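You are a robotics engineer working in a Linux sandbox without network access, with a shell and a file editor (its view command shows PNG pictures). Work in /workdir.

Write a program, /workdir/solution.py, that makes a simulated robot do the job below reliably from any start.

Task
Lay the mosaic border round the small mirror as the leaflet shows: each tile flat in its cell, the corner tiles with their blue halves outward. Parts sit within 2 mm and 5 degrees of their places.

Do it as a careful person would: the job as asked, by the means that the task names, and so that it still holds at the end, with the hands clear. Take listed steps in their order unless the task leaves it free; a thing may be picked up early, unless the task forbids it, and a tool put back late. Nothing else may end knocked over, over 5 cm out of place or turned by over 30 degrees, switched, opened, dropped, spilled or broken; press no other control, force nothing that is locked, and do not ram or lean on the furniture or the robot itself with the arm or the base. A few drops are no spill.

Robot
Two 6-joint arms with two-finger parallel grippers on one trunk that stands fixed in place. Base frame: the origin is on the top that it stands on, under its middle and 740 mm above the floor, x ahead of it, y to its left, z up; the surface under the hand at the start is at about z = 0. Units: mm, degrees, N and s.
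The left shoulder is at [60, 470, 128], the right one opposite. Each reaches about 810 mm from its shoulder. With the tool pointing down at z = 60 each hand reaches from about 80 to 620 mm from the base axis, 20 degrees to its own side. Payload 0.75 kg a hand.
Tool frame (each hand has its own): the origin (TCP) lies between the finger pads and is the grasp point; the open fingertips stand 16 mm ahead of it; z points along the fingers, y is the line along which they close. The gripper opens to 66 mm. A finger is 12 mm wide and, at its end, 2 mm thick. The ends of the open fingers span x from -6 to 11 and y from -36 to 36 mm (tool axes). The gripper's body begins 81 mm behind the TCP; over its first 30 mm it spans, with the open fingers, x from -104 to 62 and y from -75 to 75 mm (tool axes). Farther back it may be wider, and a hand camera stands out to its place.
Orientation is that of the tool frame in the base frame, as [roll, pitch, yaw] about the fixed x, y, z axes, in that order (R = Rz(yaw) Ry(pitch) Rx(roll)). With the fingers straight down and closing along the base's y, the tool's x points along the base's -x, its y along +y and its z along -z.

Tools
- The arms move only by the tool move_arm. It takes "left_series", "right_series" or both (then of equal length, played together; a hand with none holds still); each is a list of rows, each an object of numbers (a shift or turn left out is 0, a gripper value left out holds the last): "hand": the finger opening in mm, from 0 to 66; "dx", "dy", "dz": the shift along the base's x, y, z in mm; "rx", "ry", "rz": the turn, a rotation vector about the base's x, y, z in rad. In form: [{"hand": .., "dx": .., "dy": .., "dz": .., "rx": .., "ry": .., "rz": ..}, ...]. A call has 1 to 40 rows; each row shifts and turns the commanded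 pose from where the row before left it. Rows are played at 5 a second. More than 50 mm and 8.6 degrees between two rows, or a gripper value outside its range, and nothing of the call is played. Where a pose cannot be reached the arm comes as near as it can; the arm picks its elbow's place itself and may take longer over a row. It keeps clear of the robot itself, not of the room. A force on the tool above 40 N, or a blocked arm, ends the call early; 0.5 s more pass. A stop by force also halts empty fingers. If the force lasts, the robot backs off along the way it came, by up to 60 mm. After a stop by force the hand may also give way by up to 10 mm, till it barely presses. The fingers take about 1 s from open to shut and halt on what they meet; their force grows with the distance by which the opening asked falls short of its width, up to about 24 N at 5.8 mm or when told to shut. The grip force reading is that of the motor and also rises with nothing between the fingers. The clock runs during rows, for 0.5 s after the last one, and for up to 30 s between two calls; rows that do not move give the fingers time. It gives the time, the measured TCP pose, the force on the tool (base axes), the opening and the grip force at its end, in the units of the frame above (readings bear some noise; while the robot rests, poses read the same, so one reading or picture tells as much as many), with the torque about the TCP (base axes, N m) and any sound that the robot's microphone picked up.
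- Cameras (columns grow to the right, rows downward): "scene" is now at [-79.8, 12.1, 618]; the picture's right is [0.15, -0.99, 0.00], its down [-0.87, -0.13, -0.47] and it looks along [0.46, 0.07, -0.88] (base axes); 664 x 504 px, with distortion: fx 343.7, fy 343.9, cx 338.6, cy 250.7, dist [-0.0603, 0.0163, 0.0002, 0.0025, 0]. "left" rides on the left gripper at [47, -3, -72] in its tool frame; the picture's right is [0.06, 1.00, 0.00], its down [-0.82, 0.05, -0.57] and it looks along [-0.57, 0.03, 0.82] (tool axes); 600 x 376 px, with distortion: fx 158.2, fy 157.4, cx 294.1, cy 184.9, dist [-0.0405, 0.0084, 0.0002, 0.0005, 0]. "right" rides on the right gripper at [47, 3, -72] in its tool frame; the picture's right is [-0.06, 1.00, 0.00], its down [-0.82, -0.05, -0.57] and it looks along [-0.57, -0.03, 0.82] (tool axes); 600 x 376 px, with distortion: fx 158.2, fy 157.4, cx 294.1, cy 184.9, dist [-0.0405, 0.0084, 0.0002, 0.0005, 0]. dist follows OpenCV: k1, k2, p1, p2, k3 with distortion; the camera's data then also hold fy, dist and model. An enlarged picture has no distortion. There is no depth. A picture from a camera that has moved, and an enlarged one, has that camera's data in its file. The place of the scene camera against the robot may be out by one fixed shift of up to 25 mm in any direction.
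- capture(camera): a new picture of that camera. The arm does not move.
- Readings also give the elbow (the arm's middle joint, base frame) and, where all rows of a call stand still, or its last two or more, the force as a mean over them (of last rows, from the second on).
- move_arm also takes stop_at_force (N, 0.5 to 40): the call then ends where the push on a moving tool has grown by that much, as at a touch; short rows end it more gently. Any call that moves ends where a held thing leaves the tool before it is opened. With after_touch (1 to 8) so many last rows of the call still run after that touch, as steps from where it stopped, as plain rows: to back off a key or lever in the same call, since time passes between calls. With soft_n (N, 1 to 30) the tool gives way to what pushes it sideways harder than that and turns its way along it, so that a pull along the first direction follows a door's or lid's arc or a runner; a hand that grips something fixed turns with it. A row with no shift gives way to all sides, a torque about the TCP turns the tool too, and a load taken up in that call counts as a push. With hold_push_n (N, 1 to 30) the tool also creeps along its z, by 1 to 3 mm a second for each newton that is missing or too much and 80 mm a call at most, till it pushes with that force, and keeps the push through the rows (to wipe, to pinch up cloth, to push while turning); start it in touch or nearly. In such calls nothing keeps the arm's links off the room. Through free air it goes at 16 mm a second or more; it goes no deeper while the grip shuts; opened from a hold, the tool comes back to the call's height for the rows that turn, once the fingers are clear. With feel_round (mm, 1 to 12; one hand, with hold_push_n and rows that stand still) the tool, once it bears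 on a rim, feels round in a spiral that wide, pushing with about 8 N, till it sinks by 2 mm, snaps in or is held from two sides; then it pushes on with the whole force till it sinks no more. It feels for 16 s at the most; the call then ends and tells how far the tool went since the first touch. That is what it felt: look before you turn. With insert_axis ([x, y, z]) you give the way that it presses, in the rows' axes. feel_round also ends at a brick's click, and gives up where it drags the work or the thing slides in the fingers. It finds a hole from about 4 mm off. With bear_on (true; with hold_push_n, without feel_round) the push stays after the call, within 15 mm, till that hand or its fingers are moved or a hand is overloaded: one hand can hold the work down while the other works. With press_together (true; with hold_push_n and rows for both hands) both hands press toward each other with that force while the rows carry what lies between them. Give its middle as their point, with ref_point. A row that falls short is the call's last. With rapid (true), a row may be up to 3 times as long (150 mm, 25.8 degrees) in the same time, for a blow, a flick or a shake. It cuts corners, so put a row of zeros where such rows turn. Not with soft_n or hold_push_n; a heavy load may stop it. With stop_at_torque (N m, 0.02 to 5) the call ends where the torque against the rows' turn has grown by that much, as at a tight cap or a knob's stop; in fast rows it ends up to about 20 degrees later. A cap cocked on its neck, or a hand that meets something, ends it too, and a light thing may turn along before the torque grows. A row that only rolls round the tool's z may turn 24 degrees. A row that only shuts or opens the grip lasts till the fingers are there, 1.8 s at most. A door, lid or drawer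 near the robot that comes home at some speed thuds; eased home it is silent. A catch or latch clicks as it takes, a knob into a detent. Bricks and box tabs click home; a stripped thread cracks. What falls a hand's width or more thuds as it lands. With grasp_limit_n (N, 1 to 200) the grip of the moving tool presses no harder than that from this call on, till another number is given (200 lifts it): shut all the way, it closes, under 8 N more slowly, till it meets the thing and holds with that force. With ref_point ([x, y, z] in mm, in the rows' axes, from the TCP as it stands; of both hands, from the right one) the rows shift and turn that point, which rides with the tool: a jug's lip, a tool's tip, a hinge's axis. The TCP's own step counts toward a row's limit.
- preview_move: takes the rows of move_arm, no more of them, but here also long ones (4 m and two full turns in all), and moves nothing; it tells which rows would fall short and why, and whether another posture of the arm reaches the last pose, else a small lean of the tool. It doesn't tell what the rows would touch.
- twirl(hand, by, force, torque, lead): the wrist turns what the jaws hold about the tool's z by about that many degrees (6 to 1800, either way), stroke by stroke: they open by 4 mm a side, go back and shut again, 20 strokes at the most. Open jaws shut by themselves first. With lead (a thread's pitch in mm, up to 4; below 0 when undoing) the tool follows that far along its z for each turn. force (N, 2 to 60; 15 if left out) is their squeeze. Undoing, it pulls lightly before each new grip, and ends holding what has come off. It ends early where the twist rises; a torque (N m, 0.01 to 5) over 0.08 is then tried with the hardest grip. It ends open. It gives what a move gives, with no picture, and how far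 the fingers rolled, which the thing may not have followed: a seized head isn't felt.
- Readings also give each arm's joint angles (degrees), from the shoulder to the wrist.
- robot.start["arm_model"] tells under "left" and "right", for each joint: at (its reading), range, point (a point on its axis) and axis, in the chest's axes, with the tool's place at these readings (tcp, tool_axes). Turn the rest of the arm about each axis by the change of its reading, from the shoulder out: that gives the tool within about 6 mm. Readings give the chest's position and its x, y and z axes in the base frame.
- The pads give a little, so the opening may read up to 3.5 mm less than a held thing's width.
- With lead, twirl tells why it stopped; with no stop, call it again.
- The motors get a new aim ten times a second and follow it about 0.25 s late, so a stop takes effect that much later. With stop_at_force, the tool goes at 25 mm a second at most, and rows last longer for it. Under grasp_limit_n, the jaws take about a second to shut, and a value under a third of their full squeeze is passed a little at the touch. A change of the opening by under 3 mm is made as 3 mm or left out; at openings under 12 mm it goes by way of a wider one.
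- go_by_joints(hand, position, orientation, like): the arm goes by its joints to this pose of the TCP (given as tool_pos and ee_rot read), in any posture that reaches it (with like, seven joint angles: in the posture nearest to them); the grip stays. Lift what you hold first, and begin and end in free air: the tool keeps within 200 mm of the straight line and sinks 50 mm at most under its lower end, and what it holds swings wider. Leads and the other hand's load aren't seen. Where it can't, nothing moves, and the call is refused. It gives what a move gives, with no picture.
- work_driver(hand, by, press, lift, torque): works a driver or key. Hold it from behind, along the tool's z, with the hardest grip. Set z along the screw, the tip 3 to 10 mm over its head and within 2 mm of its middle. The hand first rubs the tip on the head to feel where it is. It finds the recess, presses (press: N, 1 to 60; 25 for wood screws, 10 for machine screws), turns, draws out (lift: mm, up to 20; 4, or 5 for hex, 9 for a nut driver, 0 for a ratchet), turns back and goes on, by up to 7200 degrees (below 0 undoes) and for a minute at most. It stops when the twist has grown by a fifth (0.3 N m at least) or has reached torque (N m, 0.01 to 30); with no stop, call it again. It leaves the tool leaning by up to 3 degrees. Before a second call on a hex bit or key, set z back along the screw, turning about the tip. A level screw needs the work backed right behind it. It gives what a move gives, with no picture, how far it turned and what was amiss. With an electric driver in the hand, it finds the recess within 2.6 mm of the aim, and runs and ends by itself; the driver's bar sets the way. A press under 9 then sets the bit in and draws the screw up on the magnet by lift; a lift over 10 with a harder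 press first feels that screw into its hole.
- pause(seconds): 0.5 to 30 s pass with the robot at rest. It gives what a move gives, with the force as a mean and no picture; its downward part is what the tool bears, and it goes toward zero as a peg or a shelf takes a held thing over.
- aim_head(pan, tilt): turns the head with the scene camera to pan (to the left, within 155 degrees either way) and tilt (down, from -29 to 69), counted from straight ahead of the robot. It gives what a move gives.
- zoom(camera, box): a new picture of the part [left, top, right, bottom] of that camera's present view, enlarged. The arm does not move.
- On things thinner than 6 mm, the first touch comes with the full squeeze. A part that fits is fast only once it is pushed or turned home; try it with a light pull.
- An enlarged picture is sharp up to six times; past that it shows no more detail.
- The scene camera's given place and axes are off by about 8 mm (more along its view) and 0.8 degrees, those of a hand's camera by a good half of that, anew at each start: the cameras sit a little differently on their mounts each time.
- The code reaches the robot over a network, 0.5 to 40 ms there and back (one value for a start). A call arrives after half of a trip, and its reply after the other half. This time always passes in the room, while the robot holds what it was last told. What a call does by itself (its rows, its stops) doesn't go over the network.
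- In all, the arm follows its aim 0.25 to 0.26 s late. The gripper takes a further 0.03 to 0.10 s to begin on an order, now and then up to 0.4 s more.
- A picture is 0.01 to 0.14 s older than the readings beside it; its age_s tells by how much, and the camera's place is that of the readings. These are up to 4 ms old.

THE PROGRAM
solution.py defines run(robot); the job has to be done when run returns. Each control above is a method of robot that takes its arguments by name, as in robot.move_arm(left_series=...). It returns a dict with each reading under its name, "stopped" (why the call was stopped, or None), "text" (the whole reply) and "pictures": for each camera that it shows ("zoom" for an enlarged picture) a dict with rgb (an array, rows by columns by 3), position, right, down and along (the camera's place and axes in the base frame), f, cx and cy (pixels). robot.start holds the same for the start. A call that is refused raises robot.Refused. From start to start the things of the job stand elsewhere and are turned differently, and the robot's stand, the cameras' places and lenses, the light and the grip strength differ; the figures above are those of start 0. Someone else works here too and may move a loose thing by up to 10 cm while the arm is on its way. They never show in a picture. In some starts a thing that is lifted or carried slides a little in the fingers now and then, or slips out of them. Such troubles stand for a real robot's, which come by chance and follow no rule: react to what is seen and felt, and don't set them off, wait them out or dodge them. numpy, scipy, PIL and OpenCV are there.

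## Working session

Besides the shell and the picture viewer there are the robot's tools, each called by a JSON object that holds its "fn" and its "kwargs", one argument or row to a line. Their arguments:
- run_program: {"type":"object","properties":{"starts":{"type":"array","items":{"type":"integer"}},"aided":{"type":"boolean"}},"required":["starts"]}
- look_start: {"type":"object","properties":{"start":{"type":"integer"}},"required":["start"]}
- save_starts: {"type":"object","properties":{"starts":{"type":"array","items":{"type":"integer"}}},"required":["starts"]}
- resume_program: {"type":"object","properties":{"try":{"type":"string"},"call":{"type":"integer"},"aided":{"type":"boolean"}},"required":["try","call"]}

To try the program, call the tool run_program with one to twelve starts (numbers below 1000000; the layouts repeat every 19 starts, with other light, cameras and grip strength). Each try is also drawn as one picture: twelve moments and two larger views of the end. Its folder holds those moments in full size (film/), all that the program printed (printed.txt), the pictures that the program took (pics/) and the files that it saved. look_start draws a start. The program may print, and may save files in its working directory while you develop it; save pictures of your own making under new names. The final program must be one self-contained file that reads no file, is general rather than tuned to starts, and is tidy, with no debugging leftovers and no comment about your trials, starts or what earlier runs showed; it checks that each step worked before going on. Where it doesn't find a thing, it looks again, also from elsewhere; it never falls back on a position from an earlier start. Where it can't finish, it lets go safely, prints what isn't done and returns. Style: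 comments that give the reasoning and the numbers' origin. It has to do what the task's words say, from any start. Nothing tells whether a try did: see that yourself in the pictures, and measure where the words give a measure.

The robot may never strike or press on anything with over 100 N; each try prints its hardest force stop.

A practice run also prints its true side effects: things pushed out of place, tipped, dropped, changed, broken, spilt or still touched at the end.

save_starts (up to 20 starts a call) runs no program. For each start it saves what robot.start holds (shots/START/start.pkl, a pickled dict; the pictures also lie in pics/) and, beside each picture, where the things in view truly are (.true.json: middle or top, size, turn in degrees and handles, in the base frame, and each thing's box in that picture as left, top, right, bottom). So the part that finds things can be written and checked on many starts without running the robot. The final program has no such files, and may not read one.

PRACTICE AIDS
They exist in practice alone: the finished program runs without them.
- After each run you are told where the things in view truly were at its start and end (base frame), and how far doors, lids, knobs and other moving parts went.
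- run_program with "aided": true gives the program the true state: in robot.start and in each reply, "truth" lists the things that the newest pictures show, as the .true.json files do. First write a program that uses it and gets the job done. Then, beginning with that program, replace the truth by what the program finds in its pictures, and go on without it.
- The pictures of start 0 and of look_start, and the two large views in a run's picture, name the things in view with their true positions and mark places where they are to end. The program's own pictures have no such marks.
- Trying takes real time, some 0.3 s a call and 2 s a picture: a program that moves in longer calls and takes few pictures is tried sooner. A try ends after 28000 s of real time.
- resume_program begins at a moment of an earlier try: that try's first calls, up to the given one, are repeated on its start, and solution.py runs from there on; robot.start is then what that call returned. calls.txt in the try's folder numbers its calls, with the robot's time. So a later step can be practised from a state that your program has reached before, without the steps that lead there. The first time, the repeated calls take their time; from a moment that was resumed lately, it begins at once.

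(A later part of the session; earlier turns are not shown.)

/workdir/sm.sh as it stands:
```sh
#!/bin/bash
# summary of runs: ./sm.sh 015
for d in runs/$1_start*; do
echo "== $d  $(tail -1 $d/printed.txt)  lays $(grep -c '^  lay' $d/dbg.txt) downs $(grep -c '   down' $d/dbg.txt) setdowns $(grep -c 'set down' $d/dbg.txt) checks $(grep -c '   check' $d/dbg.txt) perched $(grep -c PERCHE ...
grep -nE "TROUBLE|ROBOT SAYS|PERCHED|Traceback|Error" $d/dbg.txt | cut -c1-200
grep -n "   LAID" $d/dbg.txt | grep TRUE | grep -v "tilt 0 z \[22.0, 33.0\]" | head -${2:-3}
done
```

```bash
cd /workdir && sed -n 340,660p src/g_job.py
```

```text
            for count in [OUTWARD[cell]] if kind == "corner" else range(4):
                tool = seat(cell) @ quarter(count) @ grasp
                # The fingers close across the border, so that neither comes down on a neighbour.
                beside = [tuple(np.rint(cell + side * tool[:2, 1]).astype(int)) for side in (-1, 1)]
                if not any(other in (self.laid if kind == "corner" else RING) for other in beside):
                    # The camera sees most of the board when it is on the side of the board's middle.
                    blind = 0.3 * unit(tool[:2, 3]) @ tool[:2, 0]
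                    ways.append((self.effort(arm, self.board @ tool) + blind, cell, count))
        return sorted(way for way in ways if way[0] < np.inf)

    def failures(self, tile):
        return [(arm, tool) for arm, tool in self.failed if np.linalg.norm((tool - tile.frame)[:2, 3]) < 22]

    def plan(self, tile):
        """The best way to take a tile: the arm, the grasp, and whether it can be laid from that grasp."""
        best, level, failures = (np.inf,), tilt_of(tile.frame) < 8, self.failures(tile)
        for pitch in sorted(range(-90, 91, 10), key=abs):
            for arm, count in product(self.arms, range(4)):
                grasp = hold(count, pitch)
                tool = tile.frame @ grasp
                # Leaning far the one way, the hand camera sees the tile's face edge-on.
                cost = (pitch / 25) ** 2 + max(-pitch - 20, 0) / 15 + 0.2 * (arm is not self.working)
                cost += 2 * sum(arm is other and tool[:3, 0] @ before[:3, 0] > 0.8 for other, before in failures)
                if cost >= best[0] or tilt_of(tool) > 36 or tool[2, 2] > 0:
                    continue
                cost += self.effort(arm, tool) + np.clip(3 - self.finger_room(tool, tile), 0, 8) * 3
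                if cost < best[0]:
                    ways = self.layings(arm, tile.kind, grasp) if level and abs(pitch) <= 20 else []
                    direct = bool(ways) and ways[0][0] < 3
                    cost += ways[0][0] if direct else 3
                    if cost < best[0]:
                        best = cost, arm, grasp, direct
        if best[0] == np.inf:
            raise Trouble("a tile is out of reach")
        log("  plan", best[1].name, "%.1f" % best[0], best[3], "tool yaw %.0f tilt %.0f" % (yaw_of(tile.frame @ best[2] @ DOWN), tilt_of(tile.frame @ best[2]))) #dbg
        return best[1:]

    def resting_place(self, arm, tile, grasp):
        """A pose in which to set a tile down on bare ground, from where some arm can lay it."""
        helpers = [a for a in self.arms if any(self.layings(a, tile.kind, hold(count, 0)) for count in range(4))]
        others = np.array([other.frame[:2, 3] for other in self.loose if other is not tile] + [(0, 0)])
        spots = []
        for depth, bare in self.bare.items():
            places = self.ground[::3, ::3][bare[::3, ::3]] * (1, 1, 0) + Z * (self.board[2, 3] - depth + TILE[2])
            reach = {a: np.linalg.norm((places - a.shoulder)[:, :2], axis=1) for a in self.arms}
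            room = np.minimum(np.linalg.norm(places[:, None, :2] - others, axis=2).min(1) - 14, self.over_rim(places))
            farthest = np.maximum(reach[arm], np.min([reach[a] for a in helpers or self.arms], axis=0))
            # Between 300 and 520 mm from its shoulder, a hand can turn freely.
            cost = (np.linalg.norm(places - tile.frame[:3, 3], axis=1) / 200 + np.maximum(45 - room, 0) / 4
                    + np.maximum(farthest - 520, 0) / 15 + np.maximum(300 - reach[arm], 0) / 15)
            spots += list(zip(cost[room > 28], places[room > 28]))
        for _, place in sorted(spots, key=lambda spot: spot[0])[:20]:
            options = []
            for yaw in range(0, 360, 45):
                # The hand leans by 25 degrees at most; the tile then tips the rest of the way by itself.
                tool = flat(*place, yaw) @ grasp
                lean = unit(np.cross(tool[:3, 2], -Z)) * np.radians(max(tilt_of(tool) - 25, 0))
                frame = pose(place, rot(lean) @ flat(0, 0, 0, yaw)[:3, :3])
                frame[2, 3] += place[2] - TILE[2] - apply(frame, CORNERS)[:, 2].min()
                cost = self.effort(arm, frame @ grasp)
                if cost < np.inf:
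                    options.append((cost + abs(arm.solve(frame @ grasp)[5] - arm.q[5]) / 200, frame))
            if options:
                return min(options, key=lambda option: option[0])[1]
        raise Trouble("there is no room to set a tile down")

    def pick(self, tile):
        """Take a tile up. Returns whether it can be laid from this grasp."""
        kind = tile.kind
        self.failed.append((None, tile.frame))
        for _ in range(3):
            arm, grasp, direct = self.plan(tile)
            self.use(arm)
            self.failed[-1] = arm, tile.frame @ grasp
            arm.travel(raised(tile.frame @ grasp, max(CARRY, tile.frame[2, 3] + 55)), CARRY, GAPE)
            before = tile.frame
            self.inspect(arm, tile)
            if tile.kind != kind:
                raise Trouble("the tile is of another kind")
            # Plan again if it lies otherwise than it seemed from afar.
            if np.degrees(np.linalg.norm(gap(before, tile.frame)[3:])) < 12:
                break
        arm.settle(pose(Z * 14) @ tile.frame @ grasp, 2)
        before = tile.frame
        self.inspect(arm, tile, known=True)
        if np.linalg.norm(gap(before, tile.frame) * [1, 1, 1, 30, 30, 30]) > 9:
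            raise Trouble("the tile has moved")
        arm.settle(tile.frame @ grasp, 1.3)
        arm.grip(0)
        log("   gripped", arm.opening, "off", gap(tile.frame @ grasp, arm.here())[:3]) #dbg
        self.held = inv(arm.here()) @ tile.frame
        self.held[1, 3] = 0
        self.gripped = None
        arm.travel(raised(arm.here(), CARRY))
        self.see_held(arm.look(NEAR), kind)
        self.robot.mark(kind="held", held=self.held, tkind=tile.kind) #dbg
        self.failed.pop()
        return direct

    def holding(self):
        """The pads give a little: on a tile of 28 mm the opening reads about 27."""
        return self.held is not None and 23 < self.working.opening < 30

    def see_held(self, view, kind):
        """Measure how the tile sits in the fingers, where it may have slid."""
        if not self.holding():
            raise Trouble("the tile isn't in the fingers")
        tool, others = view.arm.tool(view.q), self.laid_poses()
        frame, borne = tool @ self.held, 0
        if self.gripped is not None:
            frame, borne, _ = fit_tile(view, frame, kind, (0.8, 0.5), (0.5,) * 6, tool @ self.gripped, others)
        if borne < 0.65:
            frame, borne, _ = fit_tile(view, tool @ self.held, kind, (3, 2, 1, 0.6), (2, 2, 2, 3, 3, 3), others=others)
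            fit = find_tile(view, frame, kind) if borne < 0.65 else None
            if fit and fit[1] > borne and fit[3] == kind:
                frame, borne = same_way(kind, fit[4], tool @ self.held), fit[1]
            self.gripped = inv(tool) @ frame
        change = gap(self.held, inv(tool) @ frame) #dbg
        log("   held", (inv(tool) @ frame)[:3, 3], "change", change[:3], np.degrees(change[3:]), "borne %.2f" % borne, "open", view.opening) #dbg
        if borne < 0.45:
            raise Trouble("the tile isn't seen in the fingers")
        self.held = inv(tool) @ frame

    def let_go(self, opening):
        arm = self.working
        arm.grip(opening)
        self.held = None
        arm.travel(pose(Z * 24) @ arm.here())

    def set_down(self, tile):
        """Put the held tile flat on bare ground, to be taken anew."""
        arm = self.working
        frame = self.resting_place(arm, tile, inv(self.held))
        log("  set down at", frame[:3, 3], tilt_of(frame)) #dbg
        above = pose(Z * 10) @ frame @ inv(self.held)
        arm.travel(above, CARRY)
        arm.follow([arm.lowered(share * (arm.here()[2, 3] - above[2, 3] + 10)) for share in (0.5, 0.8, 1)], touch=True)
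        tile.frame = flat(*(arm.here() @ self.held)[:2, 3], frame[2, 3], yaw_of(frame))
        self.let_go(GAPE)

    def see_both(self, kind, box, reaches, sunk=0.0):
        """One picture tells both where the board is and where the held tile is, whatever the arm's errors."""
        view = self.working.look(box)
        self.see_held(view, kind)
        self.robot.mark(kind="both", held=self.held, tkind=kind) #dbg
        if not self.follow_board(view, reaches, [self.carried()], sunk):
            raise Trouble("the board isn't where it was")
        return view

    def carried(self):
        return self.working.here() @ self.held

    def align(self, home):
        """Bring the hovering tile to where the shoulder alone will lower it into its cell. False if it is there.

        Each small step of the wrist scatters by about 0.4 mm, so steps are made till one lands well.
        """
        arm, goal = self.working, self.board @ pose(Z * RIB) @ home
        for steps in range(10):
            tile = self.carried()
            height = tile[2, 3] - goal[2, 3]
            landing = arm.tool(arm.lowered(height + 0.5)) @ self.held
            off = np.r_[goal[:3, 3] - landing[:3, 3], rotvec(goal[:3, :3] @ landing[:3, :3].T)]
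            if np.linalg.norm(off[:2]) < 0.35 - 0.07 * bool(steps) and abs(off[5]) < np.radians(0.6) and height < 6:
                break
            q = arm.step(tile[:3, 3], [3, 4, 5], [0, 1, 5], off)
            arm.follow([q if 1.2 < height < 5 else q + arm.lowered(height - 3) - arm.q])
        return steps > 0

    def insert(self, kind, home):
        """From just over its cell, lower the held tile into it. True if it went in."""
        arm = self.working
        for _ in range(3):
            self.see_both(kind, NEAR, (2, 1.2, 0.8))
            log("   low", self.dbg_error(home)) #dbg
            if not self.align(home):
                break
        depth = (self.carried() - self.board @ home)[2, 3] + 0.5
        arm.follow([arm.lowered(depth * share) for share in (0.3, 0.6, 0.85, 1)], touch=True)
        # On touching, the arm flexes, and its readings go on down by as much as they say the tile is under the floor.
        self.see_both(kind, NEAR, (2, 1.2, 0.8), max((self.board @ home - self.carried())[2, 3], 0))
        foot = CORNERS[CORNERS[:, 2] < 0]
        off = apply(inv(self.board @ home) @ self.carried(), foot)
        log("   down", self.dbg_error(home), "out %.2f top %.2f" % ((abs(off) - TILE)[:, :2].max(), off[:, 2].max() + TILE[2]), "push", arm.push) #dbg
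        return (abs(off) - TILE)[:, :2].max() < PLAY + 0.1 and off[:, 2].max() + TILE[2] < 3.5

    def lay(self, tile):
        """Lay the held tile in a cell for its kind, and see that it is seated."""
        arm = self.working
        ways = self.layings(arm, tile.kind, inv(self.held))
        if not ways:
            return self.set_down(tile)
        _, cell, count = ways[0]
        home = seat(cell) @ quarter(count)
        log("  lay", cell, count) #dbg

        def tool_for(height):
            return self.board @ pose(Z * (RIB + height)) @ home @ inv(self.held)

        # With the hand 18 mm past the cell, the camera sees the cell's floor and much of the board.
        past = tool_for(19) @ pose(X * -18)
        arm.travel(past if arm.room(arm.solve(past)) > 0 else tool_for(19), CARRY)
        view = self.see_both(tile.kind, MIDDLE, (6, 3, 1.5, 0.8))
        if cell_state(view, self.board, cell, self.laid_poses() + [self.carried()]) == "filled":
            raise Trouble("something lies in the cell")
        for attempt in range(9):
            # The wrist's small steps tilt the tile little by little, and it may slide: so level it now and then.
            if attempt % 3 == 0 or tilt_of(inv(self.board) @ self.carried()) > 2:
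                if attempt:
                    arm.travel(pose(Z * 14) @ arm.here())
                arm.settle(tool_for(14), 1.1)
                arm.travel(tool_for(3.5))
            else:
                arm.follow([arm.lowered(-5)])
            if self.insert(tile.kind, home):
                break
        else:
            raise Trouble("the tile won't go into its cell")
        self.let_go(GAPE - 4)
        self.loose.remove(tile)
        self.laid[cell] = home
        self.verify(cell)

    def dbg_error(self, home): #dbg
        frame = inv(self.board) @ self.carried() #dbg
        return np.r_[frame[:3, 3] - home[:3, 3], np.degrees(rotvec(frame[:3, :3] @ home[:3, :3].T))] #dbg
 #dbg
    def verify(self, cell):
        """A tile that isn't seated counts as loose again, to be taken up and laid anew."""
        seated = self.check_cell(cell)
        log("   LAID" if seated else "   PERCHED", cell, self.robot.near(self.board @ self.laid[cell])) #dbg
        if not seated:
            self.loose.append(Loose(KIND[cell], self.board @ self.laid.pop(cell), 3))

    def review(self):
        """Look over the whole border once more, and closely at any tile that is in doubt."""
        doubted = set(self.laid)
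        for arm in self.arms[::-1] if self.working is self.arms[1] else self.arms:
            view = self.find_board(arm)
            for cell in list(doubted):
                lie = self.lie_of(view, cell)
                if lie and lie[1] and tilt_of(lie[0]) < 2.2 and abs(gap(self.laid[cell], lie[0])[:3]).max() < 1.5:
                    doubted.remove(cell)
        for cell in sorted(doubted, key=lambda cell: (self.board @ seat(cell))[1, 3] * -self.working.side):
            self.verify(cell)

    def recover(self, tile):
        """After a mishap: rise, put down what is still held, and look at everything anew if things may have changed."""
        arm, handled = self.working, self.held is not None
        arm.travel(raised(arm.here(), CARRY + 10))
        arm.anchor(arm.q - arm.band(arm.q)[0])
        if self.holding():
            self.find_board(arm)
            self.set_down(tile)
        self.held = None
        if handled or tile is None:
            arm.grip(66)
            self.survey()
        elif tile in self.loose and len(self.failures(tile)) >= (2 if tile.votes > 0.7 else 1):
            self.loose.remove(tile)

    def next_tile(self, kind):
        """Tiles that lie on the board are in the way and go first; doubtful and troublesome ones go last."""
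        for _ in range(2):
            tiles = [tile for tile in self.loose if tile.kind == kind]
            if tiles:
                return min(tiles, key=lambda tile: 2 * len(self.failures(tile)) + 7 * (tile.votes <= 0.7)
                           - 5 * (self.over_rim(tile.frame[:3, 3]) < 0) + (tile.frame[1, 3] * self.working.side < 0))
            self.survey()
        raise Trouble(f"no {kind} tile is to be seen")

    def work(self):
        for arm in self.arms:
            arm.anchor(arm.solve(self.parking(arm)))
        for attempt in range(3):
            try:
                self.prepare()
                self.survey()
                break
            except Trouble as trouble:
                log("TROUBLE", trouble) #dbg
                if attempt == 2:
                    raise
        tile, mishap, most, idle = None, False, 0, 0
        while idle < 16:
            idle = 0 if len(self.laid) > most else idle + 1
            most = max(most, len(self.laid))
            try:
                if mishap:
                    self.recover(tile)
                tile, mishap = None, False
                kind = next((kind for kind in ORDER if self.open_cells(kind)), None)
                if kind is None:
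                    self.review()
                    if len(self.laid) == len(RING):
                        return
                    continue
                tile = self.next_tile(kind)
                log(kind, tile.frame[:3, 3], "call", len(self.robot.log)) #dbg
                (self.lay if self.pick(tile) else self.set_down)(tile)
            except Trouble as trouble:
                log("TROUBLE", trouble, "call", len(self.robot.log)) #dbg
                mishap = True
        raise Trouble("no headway")


def run(robot):
    job = Job(robot)
    try:
        job.work()
    except (Trouble, robot.Refused) as trouble:
        print("Stopped:", trouble)
    job.use(None)
    missing = [f"{len(job.open_cells(kind))} {kind}" for kind in ORDER if job.open_cells(kind)]
    print("Tiles not laid: " + ", ".join(missing) if missing else "The border is laid.")
```

```bash
cd /workdir && sed -n 295,345p runs/016_start12/dbg.txt | cut -c1-220; cat t9.py t18.py t4.py lib.py dat.py
```

```text
   down [0.19 0.04 0.12 0.2  0.42 0.1 ] out 0.17 top 0.27 push 0.3
   board change [-0.07 -0.21 -0.01] [ 0.25 -0.06  0.13] z -0.2 73 75
   lie (5, 3) [ 0.14 -0.17 -0.93] yaw 0.3 tilt 1.0 1.00 yellow 1.00
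   board change [ 0.66  0.39 -0.53] [-0.12 -0.07 -0.04] z -0.8 47 47
   lie (5, 3) [-0.31 -0.89  0.53] yaw 0.2 tilt 0.4 0.98 yellow 1.00
   check (5, 3) [ 0.15 -0.35 -0.24] yaw 0.3 tilt 0.4 True True TRUE yellow d 2 tilt 0 z [22.0, 33.0]
   LAID (5, 3) TRUE yellow d 2 tilt 0 z [22.0, 33.0]
yellow [ 190.92 -112.13   16.48] call 404
  plan right 0.4 True tool yaw -40 tilt 0
   tile yellow [ 190.87 -112.42   15.76] yaw 49.4 tilt 0.8 borne 0.96 sure 1.00 TRUE yellow d 0 tilt 0 z [10.0, 21.0]
   again [ 190.84 -112.43   16.28] yaw 49.5 tilt 0.8 borne 0.95
   gripped 26.9 off [ 0.69  1.09 -0.19]
   held [ 1.19 -0.03 15.37] change [-0.02 -0.13 -0.18] [ 1.55 -0.37  0.12] borne 0.81 open 26.9
  lay (2, 0) 3
   held [ 0.71 -0.08 16.27] change [-0.06 -0.5  -0.89] [-0.58  0.08 -0.31] borne 0.88 open 26.9
   board change [-0.69 -0.3  -0.3 ] [0.08 0.11 0.01] z -1.1 35 35
   held [ 1.06 -0.38 15.49] change [-0.3   0.36  0.77] [ 0.3  -0.06 -0.35] borne 0.78 open 26.9
   board change [ 0.04 -0.31  0.08] [-0.    0.03 -0.09] z -1.0 22 22
   low [ 0.43  0.42  6.6  -0.23 -0.23 -0.12]
   held [ 1.1  -0.37 15.59] change [ 0.    0.04 -0.1 ] [0.43 0.09 0.18] borne 0.78 open 26.9
   board change [-0.2   0.13  0.28] [0.05 0.02 0.15] z -0.7 17 17
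   low [ 0.41  0.91  4.43 -0.2  -0.38  0.31]
   held [ 1.08 -0.39 15.6 ] change [-0.01 -0.02 -0.01] [-0.23  0.21 -0.2 ] borne 0.78 open 26.9
   board change [ 0.26 -0.15  0.  ] [-0.01 -0.01 -0.  ] z -0.7 17 17
   low [ 0.8   0.41  3.8   0.22 -0.05 -0.19]
   held [ 0.97 -0.24 15.8 ] change [ 0.15 -0.11 -0.2 ] [-0.26 -0.21  0.2 ] borne 0.70 open 26.9
   board change [-0.41  0.04 -0.  ] [ 0.01 -0.    0.05] z -0.7 17 17
   down [ 0.19 -0.06  0.59 -0.29  0.42 -0.02] out 0.15 top 0.76 push -0.7
   board change [ 0.34 -0.1   0.32] [ 0.19 -0.05 -0.07] z -0.4 85 86
   lie (2, 0) [ 0.31 -0.32  0.22] yaw 0.2 tilt 2.1 0.95 yellow 0.94
   board change [-0.04  0.13  0.09] [-0.31 -0.1   0.  ] z -0.3 50 50
   lie (2, 0) [-0.07 -0.53 -0.45] yaw 0.5 tilt 0.3 0.97 yellow 1.00
   check (2, 0) [ 0.42 -0.16  0.18] yaw 0.2 tilt 0.3 True True TRUE yellow d 2 tilt 0 z [22.0, 33.0]
   LAID (2, 0) TRUE yellow d 2 tilt 0 z [22.0, 33.0]
yellow [ 108.69 -101.97   16.48] call 449
  plan left 0.6 True tool yaw -33 tilt 0
   tile yellow [ 109.55 -100.18    5.27] yaw 55.6 tilt 1.1 borne 0.97 sure 1.00 TRUE yellow d 2 tilt 0 z [0.0, 11.0]
   again [109.64 -99.88   5.49] yaw 56.1 tilt 3.7 borne 0.93
   gripped 26.9 off [ 0.59 -0.51  0.62]
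TROUBLE a place is out of reach call 458
TROUBLE a place is out of reach call 458
TROUBLE a place is out of reach call 458
TROUBLE a place is out of reach call 458
TROUBLE a place is out of reach call 458
TROUBLE a place is out of reach call 458
TROUBLE a place is out of reach call 458
TROUBLE a place is out of reach call 458
TROUBLE a place is out of reach call 458
TROUBLE a place is out of reach call 458
TROUBLE a place is out of reach call 458
TROUBLE a place is out of reach call 458
from lib import *
import sys
def setup(run):
    rb=Rb(run);arms={n:Arm(rb,n) for n in('left','right')}
    cal=[d for d in rb.L if 'cal' in d][0]['cal']
    for n,a in arms.items(): a.errors,a.mount,a.balance=cal[n]
    return rb,arms
def drawb(v,board,im,s=1):
    T=inv(v.camera)@board
    for e,col in((RIBS,(255,0,255)),(rim_points(inv(T)[:3,3]),(0,255,0))):
        for a in v.pixels(apply(T,e[:,:3])):
            if abs(a).max()<2000: cv2.circle(im,tuple(int(x) for x in ((a+.5)*s-.5)*16),20,col,-1,cv2.LINE_AA,4)
if __name__=='__main__':
    ims=[]
    for run in sys.argv[1:]:
        rb,arms=setup(run)
        for d in rb.Z:
            if d['kind']!='laid':continue
            v=view(d,arms[d['hand']]);laid=list(d['laid'].values());home=d['home']
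            b,sp,ag,tr=fit_board(v,d['board'],(4,2,1,.8),(3,3,2,.5,.5,1.5),laid,[d['board']@home])
            fr,borne,_=fit_tile(v,b@home,d['tkind'],(2,1,.6),(1,1,1.5,3,3,3),others=[b@f for _,f in laid])
            f=inv(b)@fr
            print(d['n'],d['cell'],d['tkind'],'board',gap(d['board'],b)[:3],ag,tr,'sd',np.sqrt(np.diag(inv(home)[:3,:3]@sp[:3,:3]@home[:3,:3])),'tile',f[:3,3]-home[:3,3],np.degrees(rotvec(f[:3,:3]@home[:3,:3].T)),'%.2f'%borne)
            im=bgr(v);draw(v,fr,d['tkind'],im);drawb(v,b,im);cv2.putText(im,str(d['n']),(5,20),0,.6,(255,255,255));ims.append(im)
    grid(ims[:12],3)
from t9 import *
ims=[]
for a in sys.argv[1:]:
    run,ns=a.split(':');ns=[int(n) for n in ns.split(',')]
    rb,arms=setup(run)
    for n in ns:
        d=[d for d in rb.Z if d['n']<=n][-1]
        v=view(d,arms[d['hand']]);im=bgr(v)
        if 'frame' in d: draw(v,d['frame'],'teal',im)
        cv2.putText(im,'%s %d %s'%(run,d['n'],d['kind']),(5,20),0,.6,(255,255,255));ims.append(im)
grid(ims,2)
from lib import *
import sys
rb=Rb(sys.argv[1]);lo,hi=int(sys.argv[2]),int(sys.argv[3])
for d in rb.L[lo:hi]:
    if 'goal' in d:
        h=d['hand'];print(d['n'],'%.1f'%d['clock'],d['rows'],'want',d['goal']-d['q0'],'miss',d['q']-d['goal'],'F',np.array(d[h+'_ft_force']).round(),'' if d['free'] else 'contact')
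    elif d['tag']!='zoom': print(d['n'],d['tag'],d['kw'] if len(str(d['kw']))<60 else '')
import glob as _g
exec(''.join(open(f).read() for f in sorted(_g.glob('/workdir/src/[a-w]_*.py'))))
from dat import *
log=print
from plot import panel,grid
np.set_printoptions(precision=2,suppress=True,linewidth=220)
class Rb:
    def __init__(s,run):
        s.L,s.Z=loadlog(run);s.start=dict(s.L[0])
        n=int(run.split('start')[1].split('_')[0])
        s.start.setdefault('pictures',None)
        s.start['pictures']=s.L[0].get('cams') or pickle.load(open(f'/workdir/shots/{n}/start.pkl','rb'))['pictures']
def view(d,arm):
    arm.read(d['read']);return View(pic(d),arm)
def draw(v,frame,kind,im,col=(0,0,255),s=1):
    T=inv(v.camera)@frame;e=tile_edges(inv(T)[:3,3],kind)
    for a,b in zip(v.pixels(apply(T,e[:,:3]-e[:,3:6]*.6)),v.pixels(apply(T,e[:,:3]+e[:,3:6]*.6))):
        cv2.line(im,tuple(int(x) for x in ((a+.5)*s-.5)*16),tuple(int(x) for x in ((b+.5)*s-.5)*16),col,1,cv2.LINE_AA,4)
def bgr(v,s=1): return cv2.resize(v.rgb.clip(0,255).astype(np.uint8)[...,::-1].copy(),None,fx=s,fy=s,interpolation=cv2.INTER_CUBIC)
import pickle,glob,json,numpy as np,cv2
def loadlog(run):
    L=pickle.load(open(f'/workdir/runs/{run}/log.pkl','rb'))
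    F=sorted(glob.glob(f'/workdir/runs/{run}/pics/*_zoom.png'),key=lambda p:int(p.split('/')[-1].split('_')[0]))
    Z=[d for d in L if d['tag']=='zoom'];assert len(F)==len(Z),(len(F),len(Z))
    last=None
    for d in L:
        if 'left_tool_pos' in d:last=d
        elif d['tag']=='zoom': d['read']=last
    for d,f in zip(Z,F): d['file']=f[:-4]
    return L,Z
def pic(path):
    if isinstance(path,dict): path=path['file']
    p=json.load(open(path+'.json'));p['rgb']=cv2.imread(path+'.png')[...,::-1].copy();return p
```

```bash
cd /workdir && ./sm.sh 016 0 | head -120; sed -n 1,60p runs/016_start18/dbg.txt | cut -c1-200
```

```text
== runs/016_start1  The border is laid.  lays 18 downs 22 setdowns 6 checks 21 perched 0
327:TROUBLE the tile isn't where it was call 484
394:TROUBLE something is under the hand call 582
== runs/016_start10  The border is laid.  lays 37 downs 49 setdowns 15 checks 35 perched 9
106:TROUBLE the board isn't where it was call 169
148:TROUBLE the board isn't where it was call 246
186:TROUBLE the board isn't where it was call 320
224:TROUBLE the board isn't where it was call 393
249:TROUBLE the tile isn't where it was call 448
252:TROUBLE the tile isn't where it was call 452
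598:   PERCHED (3, 0) TRUE blue d 10 tilt 6 z [22.0, 36.0]
630:   PERCHED (3, 0) TRUE blue d 7 tilt 5 z [22.0, 36.0]
704:   PERCHED (3, 0) TRUE blue d 8 tilt 5 z [22.0, 36.0]
802:   PERCHED (3, 0) TRUE teal d 24 tilt 0 z [22.0, 33.0]
895:   PERCHED (3, 0) TRUE teal d 24 tilt 0 z [22.0, 33.0]
924:   PERCHED (3, 0) TRUE teal d 23 tilt 0 z [22.0, 33.0]
996:   PERCHED (3, 0) TRUE teal d 24 tilt 0 z [22.0, 33.0]
1050:   PERCHED (2, 4) TRUE blue d 10 tilt 1 z [21.0, 32.0]
1138:   PERCHED (0, 2) TRUE blue d 7 tilt 8 z [13.0, 30.0]
1143:TROUBLE something is under the hand call 1576
1160:TROUBLE the board isn't where it was call 1608
1189:TROUBLE the board isn't where it was call 1676
1212:TROUBLE the board isn't where it was call 1724
1232:TROUBLE the board isn't where it was call 1778
1252:TROUBLE the board isn't where it was call 1819
1272:TROUBLE the board isn't where it was call 1874
== runs/016_start12  Tiles not laid: 1 yellow, 4 blue, 2 white  lays 11 downs 13 setdowns 0 checks 11 perched 0
334:TROUBLE a place is out of reach call 458
335:TROUBLE a place is out of reach call 458
336:TROUBLE a place is out of reach call 458
337:TROUBLE a place is out of reach call 458
338:TROUBLE a place is out of reach call 458
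339:TROUBLE a place is out of reach call 458
340:TROUBLE a place is out of reach call 458
341:TROUBLE a place is out of reach call 458
342:TROUBLE a place is out of reach call 458
343:TROUBLE a place is out of reach call 458
344:TROUBLE a place is out of reach call 458
345:TROUBLE a place is out of reach call 458
346:TROUBLE a place is out of reach call 458
347:TROUBLE a place is out of reach call 458
348:TROUBLE a place is out of reach call 458
349:TROUBLE a place is out of reach call 458
350:TROUBLE a place is out of reach call 458
== runs/016_start18  Tiles not laid: 1 yellow, 4 blue, 2 white  lays 37 downs 51 setdowns 11 checks 11 perched 18
161:TROUBLE the board isn't where it was call 251
191:TROUBLE the board isn't where it was call 317
221:TROUBLE the board isn't where it was call 358
242:TROUBLE the tile isn't where it was call 397
245:TROUBLE the tile isn't where it was call 401
273:TROUBLE the board isn't where it was call 445
306:TROUBLE the board isn't where it was call 516
337:TROUBLE the board isn't where it was call 582
374:TROUBLE the board isn't where it was call 635
405:TROUBLE the board isn't where it was call 689
481:   PERCHED (0, 4) TRUE two-colour d 2 tilt 4 z [13.0, 26.0]
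806:   PERCHED (0, 1) TRUE yellow d 1 tilt 4 z [14.0, 27.0]
825:   PERCHED (0, 1) TRUE yellow d 2 tilt 4 z [14.0, 27.0]
853:   PERCHED (0, 1) TRUE yellow d 1 tilt 4 z [14.0, 27.0]
881:   PERCHED (0, 1) TRUE yellow d 1 tilt 4 z [14.0, 27.0]
912:   PERCHED (0, 1) TRUE yellow d 1 tilt 4 z [14.0, 27.0]
931:   PERCHED (0, 1) TRUE yellow d 1 tilt 4 z [14.0, 27.0]
953:   PERCHED (0, 1) TRUE yellow d 1 tilt 4 z [14.0, 27.0]
975:   PERCHED (0, 1) TRUE yellow d 1 tilt 4 z [14.0, 27.0]
1018:   PERCHED (0, 1) TRUE yellow d 1 tilt 4 z [14.0, 27.0]
1040:   PERCHED (0, 1) TRUE yellow d 1 tilt 4 z [14.0, 27.0]
1059:   PERCHED (0, 1) TRUE yellow d 1 tilt 4 z [14.0, 27.0]
1087:   PERCHED (0, 1) TRUE yellow d 1 tilt 4 z [14.0, 27.0]
1109:   PERCHED (0, 1) TRUE yellow d 1 tilt 4 z [14.0, 27.0]
1128:   PERCHED (0, 1) TRUE yellow d 1 tilt 4 z [14.0, 27.0]
1150:   PERCHED (0, 1) TRUE yellow d 1 tilt 4 z [14.0, 27.0]
1172:   PERCHED (0, 1) TRUE yellow d 2 tilt 4 z [14.0, 27.0]
1206:   PERCHED (0, 1) TRUE yellow d 1 tilt 4 z [14.0, 27.0]
== runs/016_start5  The border is laid.  lays 22 downs 32 setdowns 2 checks 34 perched 4
236:TROUBLE the tile isn't where it was call 330
263:TROUBLE the tile isn't where it was call 363
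437:TROUBLE the tile is of another kind call 594
510:   PERCHED (2, 4) TRUE blue d 4 tilt 5 z [22.0, 36.0]
542:   PERCHED (2, 4) TRUE blue d 3 tilt 5 z [22.0, 36.0]
638:   PERCHED (5, 2) TRUE blue d 3 tilt 6 z [22.0, 36.0]
700:   PERCHED (5, 1) TRUE two-colour d 28 tilt 0 z [22.0, 33.0]
== runs/016_start7  The border is laid.  lays 20 downs 28 setdowns 4 checks 24 perched 1
69:TROUBLE something is under the hand call 99
74:TROUBLE the tile isn't where it was call 107
113:TROUBLE the tile isn't where it was call 150
475:TROUBLE the tile has moved call 659
503:   PERCHED (3, 0) TRUE yellow d 30 tilt 0 z [22.0, 33.0]
516:TROUBLE something is under the hand call 714
647:TROUBLE the tile isn't where it was call 873
650:TROUBLE the tile isn't where it was call 877
left tips 2.107924193488201 [ 53.3   -1.29 -79.53]
   board [183.44  13.41  25.26] 13.0 3.5 (233, 262)
   board [180.94  24.73  24.61] 14.4 1.4 (187, 209)
   board [198.07  30.49  23.26] 11.3 3.9 (61, 67)
   board [199.26  30.98  23.22] 11.3 4.0 (163, 199)
   board [199.72  29.79  24.18] 11.2 4.0 (140, 156)
   board [199.46  31.42  24.23] 11.1 4.0 (141, 150)
right tips 0.4902489850773327 [ 45.39   4.45 -73.49]
   board [194.42  14.01  25.93] 12.0 2.3 (192, 221)
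   board [189.05  14.5   17.49] 10.9 1.0 (190, 210)
   board [205.96  21.11  23.39] 10.4 4.4 (142, 155)
   board [206.36  20.45  23.58] 10.1 4.0 (138, 185)
   board [205.48  18.49  23.87] 10.2 4.3 (133, 143)
   board [207.98  20.43  23.32] 9.7 4.4 (134, 134)
calibrated [195.69  24.71  22.42] 10.924709425072848 4.283141144902039 [0.88 0.35 0.5  0.39 1.15 0.62 0.57 0.38 0.78 0.85 0.38 0.85]
    [ 0.83  1.01 -1.13 -3.71  1.8  -1.26 -0.71 -0.14] [ 52.1   -0.79 -80.03]
    [ 1.4   0.48 -0.48 -1.88 -1.47  2.   -0.23 -0.17] [ 44.82   5.01 -73.31]
   board [195.88  24.48  22.32] 11.0 4.4 (213, 248)
  loose blue [ 407. -142.] 5.0 TRUE blue d 6 tilt 0 z [10.0, 21.0]
  loose blue [429. -20.] 3.0 TRUE blue d 7 tilt 0 z [10.0, 21.0]
  loose blue [ 243. -226.] 4.0 TRUE teal d 49 tilt 0 z [10.0, 21.0]
  loose blue [239. 206.] 4.0 TRUE blue d 3 tilt 0 z [10.0, 21.0]
  loose corner [429. -95.] 1.9 TRUE two-colour d 5 tilt 0 z [10.0, 21.0]
  loose corner [245. 266.] 4.0 TRUE two-colour d 4 tilt 0 z [10.0, 21.0]
  loose corner [ 386. -211.] 3.4 TRUE two-colour d 6 tilt 0 z [10.0, 21.0]
  loose corner [358. 342.] 3.1 TRUE two-colour d 3 tilt 32 z [0.0, 25.0]
  loose corner [ 521. -254.] 0.3 TRUE teal d 82 tilt 0 z [10.0, 21.0]
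  loose teal [ 441. -237.] 6.0 TRUE teal d 5 tilt 0 z [10.0, 21.0]
  loose teal [ 293. -219.] 3.9 TRUE teal d 2 tilt 0 z [10.0, 21.0]
  loose teal [334. 164.] 6.0 TRUE teal d 2 tilt 0 z [10.0, 21.0]
  loose teal [413. 213.] 5.9 TRUE teal d 3 tilt 0 z [10.0, 21.0]
  loose white [434.  50.] 1.7 TRUE white d 2 tilt 0 z [10.0, 21.0]
  loose white [ 222. -176.] 1.0 TRUE yellow d 81 tilt 0 z [10.0, 21.0]
  loose white [238.  57.] 0.5 TRUE yellow d 142 tilt 0 z [10.0, 21.0]
  loose yellow [370. -20.] 5.0 TRUE blue d 59 tilt 0 z [10.0, 21.0]
  loose yellow [ 284. -121.] 3.9 TRUE yellow d 2 tilt 0 z [10.0, 21.0]
  loose yellow [379.  85.] 4.0 TRUE yellow d 2 tilt 0 z [10.0, 21.0]
  loose yellow [204. 320.] 3.6 TRUE yellow d 4 tilt 31 z [0.0, 25.0]
corner [428.72 -94.76  13.32] call 78
  plan right 0.3 True tool yaw -57 tilt 0
   tile corner [427.96 -95.02  14.8 ] yaw -61.1 tilt 0.1 borne 0.94 sure 1.00 TRUE two-colour d 4 tilt 0 z [10.0, 21.0]
   again [427.8  -95.31  14.57] yaw -61.1 tilt 0.5 borne 0.91
   gripped 26.8 off [-0.53 -1.11  1.28]
   held [ 1.8  -0.27 15.01] change [ 0.75 -0.27 -1.29] [-3.01 -1.45 -1.29] borne 0.86 open 26.8
  lay (5, 0) 3
   held [ 1.7  -0.38 15.01] change [ 0.11 -0.11 -0.01] [0.69 0.14 0.11] borne 0.85 open 26.8
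   board change [ 0.18  0.06 -0.02] [-0.13 -0.07 -0.05] z -0.0 59 59
   held [ 1.78 -0.32 14.93] change [-0.08  0.05  0.09] [ 0.41 -0.24  0.24] borne 0.80 open 26.8
   board change [-0.12 -0.03 -0.06] [ 0.1   0.03 -0.09] z -0.1 19 19
   low [ 0.54  1.68  6.4  -0.46 -0.26  0.49]
   held [ 1.74 -0.31 15.01] change [ 0.04  0.02 -0.09] [-0.    0.05 -0.03] borne 0.79 open 26.8
   board change [0.19 0.26 0.06] [ 0.07 -0.01 -0.1 ] z -0.0 18 18
   low [ 0.9   0.72  6.17 -0.69 -0.34  0.07]
   held [ 1.68 -0.26 15.1 ] change [ 0.05  0.05 -0.09] [-0.09 -0.15 -0.13] borne 0.82 open 26.8
   board change [ 0.01 -0.13 -0.25] [-0.07 -0.07 -0.05] z 0.7 17 17
   down [-0.22 -0.06 -0.91 -1.39  0.29  0.05] out 0.26 top -0.50 push -1.8
   board change [0.13 0.04 0.74] [0.11 0.19 0.17] z 0.5 67 68
   lie (5, 0) [-0.02  0.56 -0.48] yaw 0.2 tilt 1.2 0.99 corner 0.52
   board change [-0.34 -0.42 -0.49] [0.12 0.13 0.05] z -0.0 68 69
   lie (5, 0) [-0.08  0.43 -0.29] yaw 0.4 tilt 0.5 0.99 corner 1.00
```

```bash
cd /workdir && sed -n 140,250p runs/016_start18/dbg.txt | cut -c1-170; python3 t18.py 016_start18:246,251,317,358,445,516
```

```text
   tile corner [359.44 344.31   9.48] yaw -177.2 tilt 33.7 borne 0.92 sure 1.00 TRUE two-colour d 5 tilt 32 z [0.0, 25.0]
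  plan left 4.4 False tool yaw -88 tilt 14
   tile corner [359.8  343.77  10.79] yaw -177.2 tilt 34.0 borne 0.98 sure 1.00 TRUE two-colour d 4 tilt 32 z [0.0, 25.0]
   again [360.05 343.12   9.73] yaw -177.4 tilt 33.3 borne 0.99
   gripped 26.8 off [ 0.41 -0.82  0.35]
   held [ 1.35  0.09 16.01] change [-0.08 -0.25 -1.36] [-3.5  -0.87 -0.82] borne 0.85 open 26.8
  set down at [360.   300.    13.07] 0.0
corner [355.8  300.97  13.07] call 227
  plan left 1.5 True tool yaw 45 tilt 10
   tile corner [356.26 301.74  13.41] yaw 135.8 tilt 0.4 borne 0.91 sure 1.00 TRUE two-colour d 4 tilt 0 z [10.0, 21.0]
   again [356.39 301.96  12.86] yaw 135.8 tilt 0.4 borne 0.97
   gripped 26.8 off [-0.72 -0.19 -0.38]
   held [ 2.48  0.13 15.88] change [ 0.13 -0.17 -0.54] [-0.56 -0.17  0.04] borne 0.97 open 26.8
  lay (0, 4) 1
   held [ 2.41  0.04 15.96] change [-0.09 -0.06 -0.09] [-0.3  -0.08  0.06] borne 0.88 open 26.8
   board change [-0.15  0.53  0.43] [ 0.   -0.48 -0.13] z -0.3 60 61
   held [ 2.39  0.13 16.01] change [ 0.09 -0.01 -0.05] [0.18 0.1  0.41] borne 0.91 open 26.8
   board change [-0.17  0.22 -0.58] [0.02 0.14 0.05] z -0.9 19 33
   low [ 0.85 -1.44  7.18 -0.37 -0.19  0.56]
   held [ 2.36  0.15 16.05] change [ 0.02 -0.02 -0.04] [ 0.02 -0.1   0.03] borne 0.90 open 26.8
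   board change [-0.03 -0.06 -0.08] [-0.   -0.02 -0.12] z -1.0 14 28
TROUBLE the board isn't where it was call 251
   board [194.85  25.08  22.44] 11.0 4.3 (170, 220)
  set down at [360.   300.    13.94] 0.0
   board [194.86  25.1   22.25] 11.0 4.3 (211, 246)
  loose blue [431. -25.] 6.0 TRUE blue d 3 tilt 0 z [10.0, 21.0]
  loose blue [239. 206.] 6.0 TRUE blue d 3 tilt 0 z [10.0, 21.0]
  loose blue [ 407. -142.] 7.8 TRUE blue d 6 tilt 0 z [10.0, 21.0]
  loose blue [ 243. -226.] 5.9 TRUE teal d 49 tilt 0 z [10.0, 21.0]
  loose corner [357. 302.] 6.9 TRUE two-colour d 5 tilt 0 z [10.0, 21.0]
  loose teal [334. 165.] 11.0 TRUE teal d 2 tilt 0 z [10.0, 21.0]
  loose teal [414. 214.] 8.0 TRUE teal d 4 tilt 0 z [10.0, 21.0]
  loose teal [ 442. -238.] 8.0 TRUE teal d 5 tilt 0 z [10.0, 21.0]
  loose teal [ 293. -219.] 6.0 TRUE teal d 2 tilt 0 z [10.0, 21.0]
  loose white [433.  52.] 5.3 TRUE white d 3 tilt 0 z [10.0, 21.0]
  loose white [ 222. -177.] 1.2 TRUE yellow d 81 tilt 0 z [10.0, 21.0]
  loose yellow [377.  87.] 9.0 TRUE yellow d 4 tilt 0 z [10.0, 21.0]
  loose yellow [372. -24.] 9.0 TRUE blue d 56 tilt 0 z [10.0, 21.0]
  loose yellow [204. 320.] 5.3 TRUE yellow d 4 tilt 31 z [0.0, 25.0]
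  loose yellow [ 284. -121.] 6.9 TRUE yellow d 2 tilt 0 z [10.0, 21.0]
corner [357.15 301.74  13.25] call 301
  plan left 1.7 True tool yaw -44 tilt 10
   tile corner [358.68 300.14  13.83] yaw 44.7 tilt 0.6 borne 0.87 sure 1.00 TRUE two-colour d 3 tilt 0 z [10.0, 21.0]
   again [359.06 300.09  13.12] yaw 44.9 tilt 1.2 borne 0.91
   gripped 26.8 off [-1.11 -0.11  0.34]
   held [ 2.88  0.21 15.63] change [ 0.21 -0.11 -1.01] [-0.87 -0.84  0.28] borne 0.92 open 26.8
  lay (0, 4) 1
   held [ 2.84  0.12 15.73] change [-0.09 -0.03 -0.11] [-0.85 -0.04 -0.17] borne 0.87 open 26.8
   board change [ 0.53 -0.4  -0.77] [-0.02 -0.2  -0.07] z -0.8 63 64
   held [ 2.69  0.17 16.  ] change [ 0.05 -0.09 -0.3 ] [0.53 0.24 0.18] borne 0.91 open 26.8
   board change [-0.1   0.22 -0.3 ] [-0.04  0.05  0.  ] z -1.1 14 28
TROUBLE the board isn't where it was call 317
   board [195.14  24.96  22.33] 10.9 4.3 (170, 217)
  set down at [315.   300.    13.83] 0.0
   board [194.99  24.97  22.33] 10.9 4.3 (211, 245)
  loose blue [430. -25.] 2.0 TRUE blue d 3 tilt 0 z [10.0, 21.0]
  loose blue [239. 206.] 2.0 TRUE blue d 3 tilt 0 z [10.0, 21.0]
  loose blue [ 407. -142.] 2.9 TRUE blue d 5 tilt 0 z [10.0, 21.0]
  loose blue [ 243. -225.] 2.0 TRUE teal d 48 tilt 0 z [10.0, 21.0]
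  loose corner [314. 302.] 2.0 TRUE two-colour d 4 tilt 0 z [10.0, 21.0]
  loose teal [334. 165.] 2.9 TRUE teal d 2 tilt 0 z [10.0, 21.0]
  loose teal [413. 214.] 2.9 TRUE teal d 4 tilt 0 z [10.0, 21.0]
  loose teal [ 441. -237.] 3.0 TRUE teal d 5 tilt 0 z [10.0, 21.0]
  loose teal [ 294. -219.] 2.0 TRUE teal d 3 tilt 0 z [10.0, 21.0]
  loose white [434.  50.] 2.7 TRUE white d 2 tilt 0 z [10.0, 21.0]
  loose white [ 222. -177.] 0.7 TRUE teal d 81 tilt 0 z [10.0, 21.0]
  loose yellow [377.  86.] 3.0 TRUE yellow d 3 tilt 0 z [10.0, 21.0]
  loose yellow [372. -25.] 4.0 TRUE blue d 56 tilt 0 z [10.0, 21.0]
  loose yellow [204. 320.] 1.7 TRUE yellow d 5 tilt 31 z [0.0, 25.0]
  loose yellow [ 284. -120.] 3.0 TRUE yellow d 3 tilt 0 z [10.0, 21.0]
corner [314.1  301.98  13.33] call 341
  plan left 1.7 True tool yaw -43 tilt 10
   tile corner [316.19 301.3   14.01] yaw 44.7 tilt 0.7 borne 0.87 sure 1.00 TRUE two-colour d 2 tilt 0 z [10.0, 21.0]
   again [316.32 301.12  13.36] yaw 44.8 tilt 1.1 borne 0.93
   gripped 26.8 off [ 0.08 -0.08  1.68]
   held [ 1.38  0.28 14.29] change [ 0.28 -0.29 -1.02] [-0.77 -0.02  0.04] borne 0.91 open 26.8
  lay (0, 4) 1
   held [ 1.46  0.06 14.3 ] change [-0.22  0.08  0.  ] [-0.54 -0.21 -0.09] borne 0.90 open 26.8
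   board change [ 0.49  0.21 -0.7 ] [ 0.07 -0.3  -0.03] z -0.7 60 61
   held [ 1.34  0.1  14.39] change [ 0.04 -0.1  -0.11] [0.07 0.38 0.19] borne 0.89 open 26.8
   board change [-0.22 -0.14 -0.12] [-0.12  0.18  0.02] z -0.8 12 26
TROUBLE the board isn't where it was call 358
   board [195.11  25.11  22.49] 11.0 4.3 (167, 217)
  set down at [342.   264.    13.99] 0.0
   board [194.87  25.04  22.36] 10.9 4.3 (214, 247)
  loose blue [430. -25.] 3.0 TRUE blue d 3 tilt 0 z [10.0, 21.0]
  loose blue [239. 206.] 4.0 TRUE blue d 3 tilt 0 z [10.0, 21.0]
  loose blue [ 407. -142.] 4.9 TRUE blue d 5 tilt 0 z [10.0, 21.0]
  loose blue [ 243. -226.] 3.9 TRUE teal d 49 tilt 0 z [10.0, 21.0]
  loose corner [339. 264.] 6.0 TRUE two-colour d 4 tilt 0 z [10.0, 21.0]
  loose teal [334. 165.] 6.9 TRUE teal d 2 tilt 0 z [10.0, 21.0]
  loose teal [413. 214.] 5.9 TRUE teal d 4 tilt 0 z [10.0, 21.0]
  loose teal [ 442. -238.] 6.0 TRUE teal d 5 tilt 0 z [10.0, 21.0]
  loose teal [ 293. -219.] 4.0 TRUE teal d 2 tilt 0 z [10.0, 21.0]
  loose white [433.  51.] 2.4 TRUE white d 2 tilt 0 z [10.0, 21.0]
  loose white [ 222. -176.] 1.3 TRUE yellow d 81 tilt 0 z [10.0, 21.0]
  loose yellow [377.  87.] 4.0 TRUE yellow d 4 tilt 0 z [10.0, 21.0]
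  loose yellow [372. -24.] 5.0 TRUE blue d 56 tilt 0 z [10.0, 21.0]
  loose yellow [204. 320.] 3.7 TRUE yellow d 5 tilt 31 z [0.0, 25.0]
  loose yellow [ 284. -121.] 3.9 TRUE yellow d 3 tilt 0 z [10.0, 21.0]
corner [338.83 264.12  13.36] call 395
  plan left 1.5 True tool yaw -47 tilt 10
TROUBLE the tile isn't where it was call 397
corner [338.83 264.12  13.36] call 399
  plan left 1.8 True tool yaw 43 tilt 10
TROUBLE the tile isn't where it was call 401
   board [194.71  25.11  22.38] 10.9 4.3 (197, 229)
  loose blue [430. -25.] 3.0 TRUE blue d 3 tilt 0 z [10.0, 21.0]
  loose blue [239. 206.] 4.0 TRUE blue d 3 tilt 0 z [10.0, 21.0]
  loose blue [ 407. -142.] 5.0 TRUE blue d 6 tilt 0 z [10.0, 21.0]
  loose blue [ 243. -226.] 3.8 TRUE teal d 48 tilt 0 z [10.0, 21.0]
```

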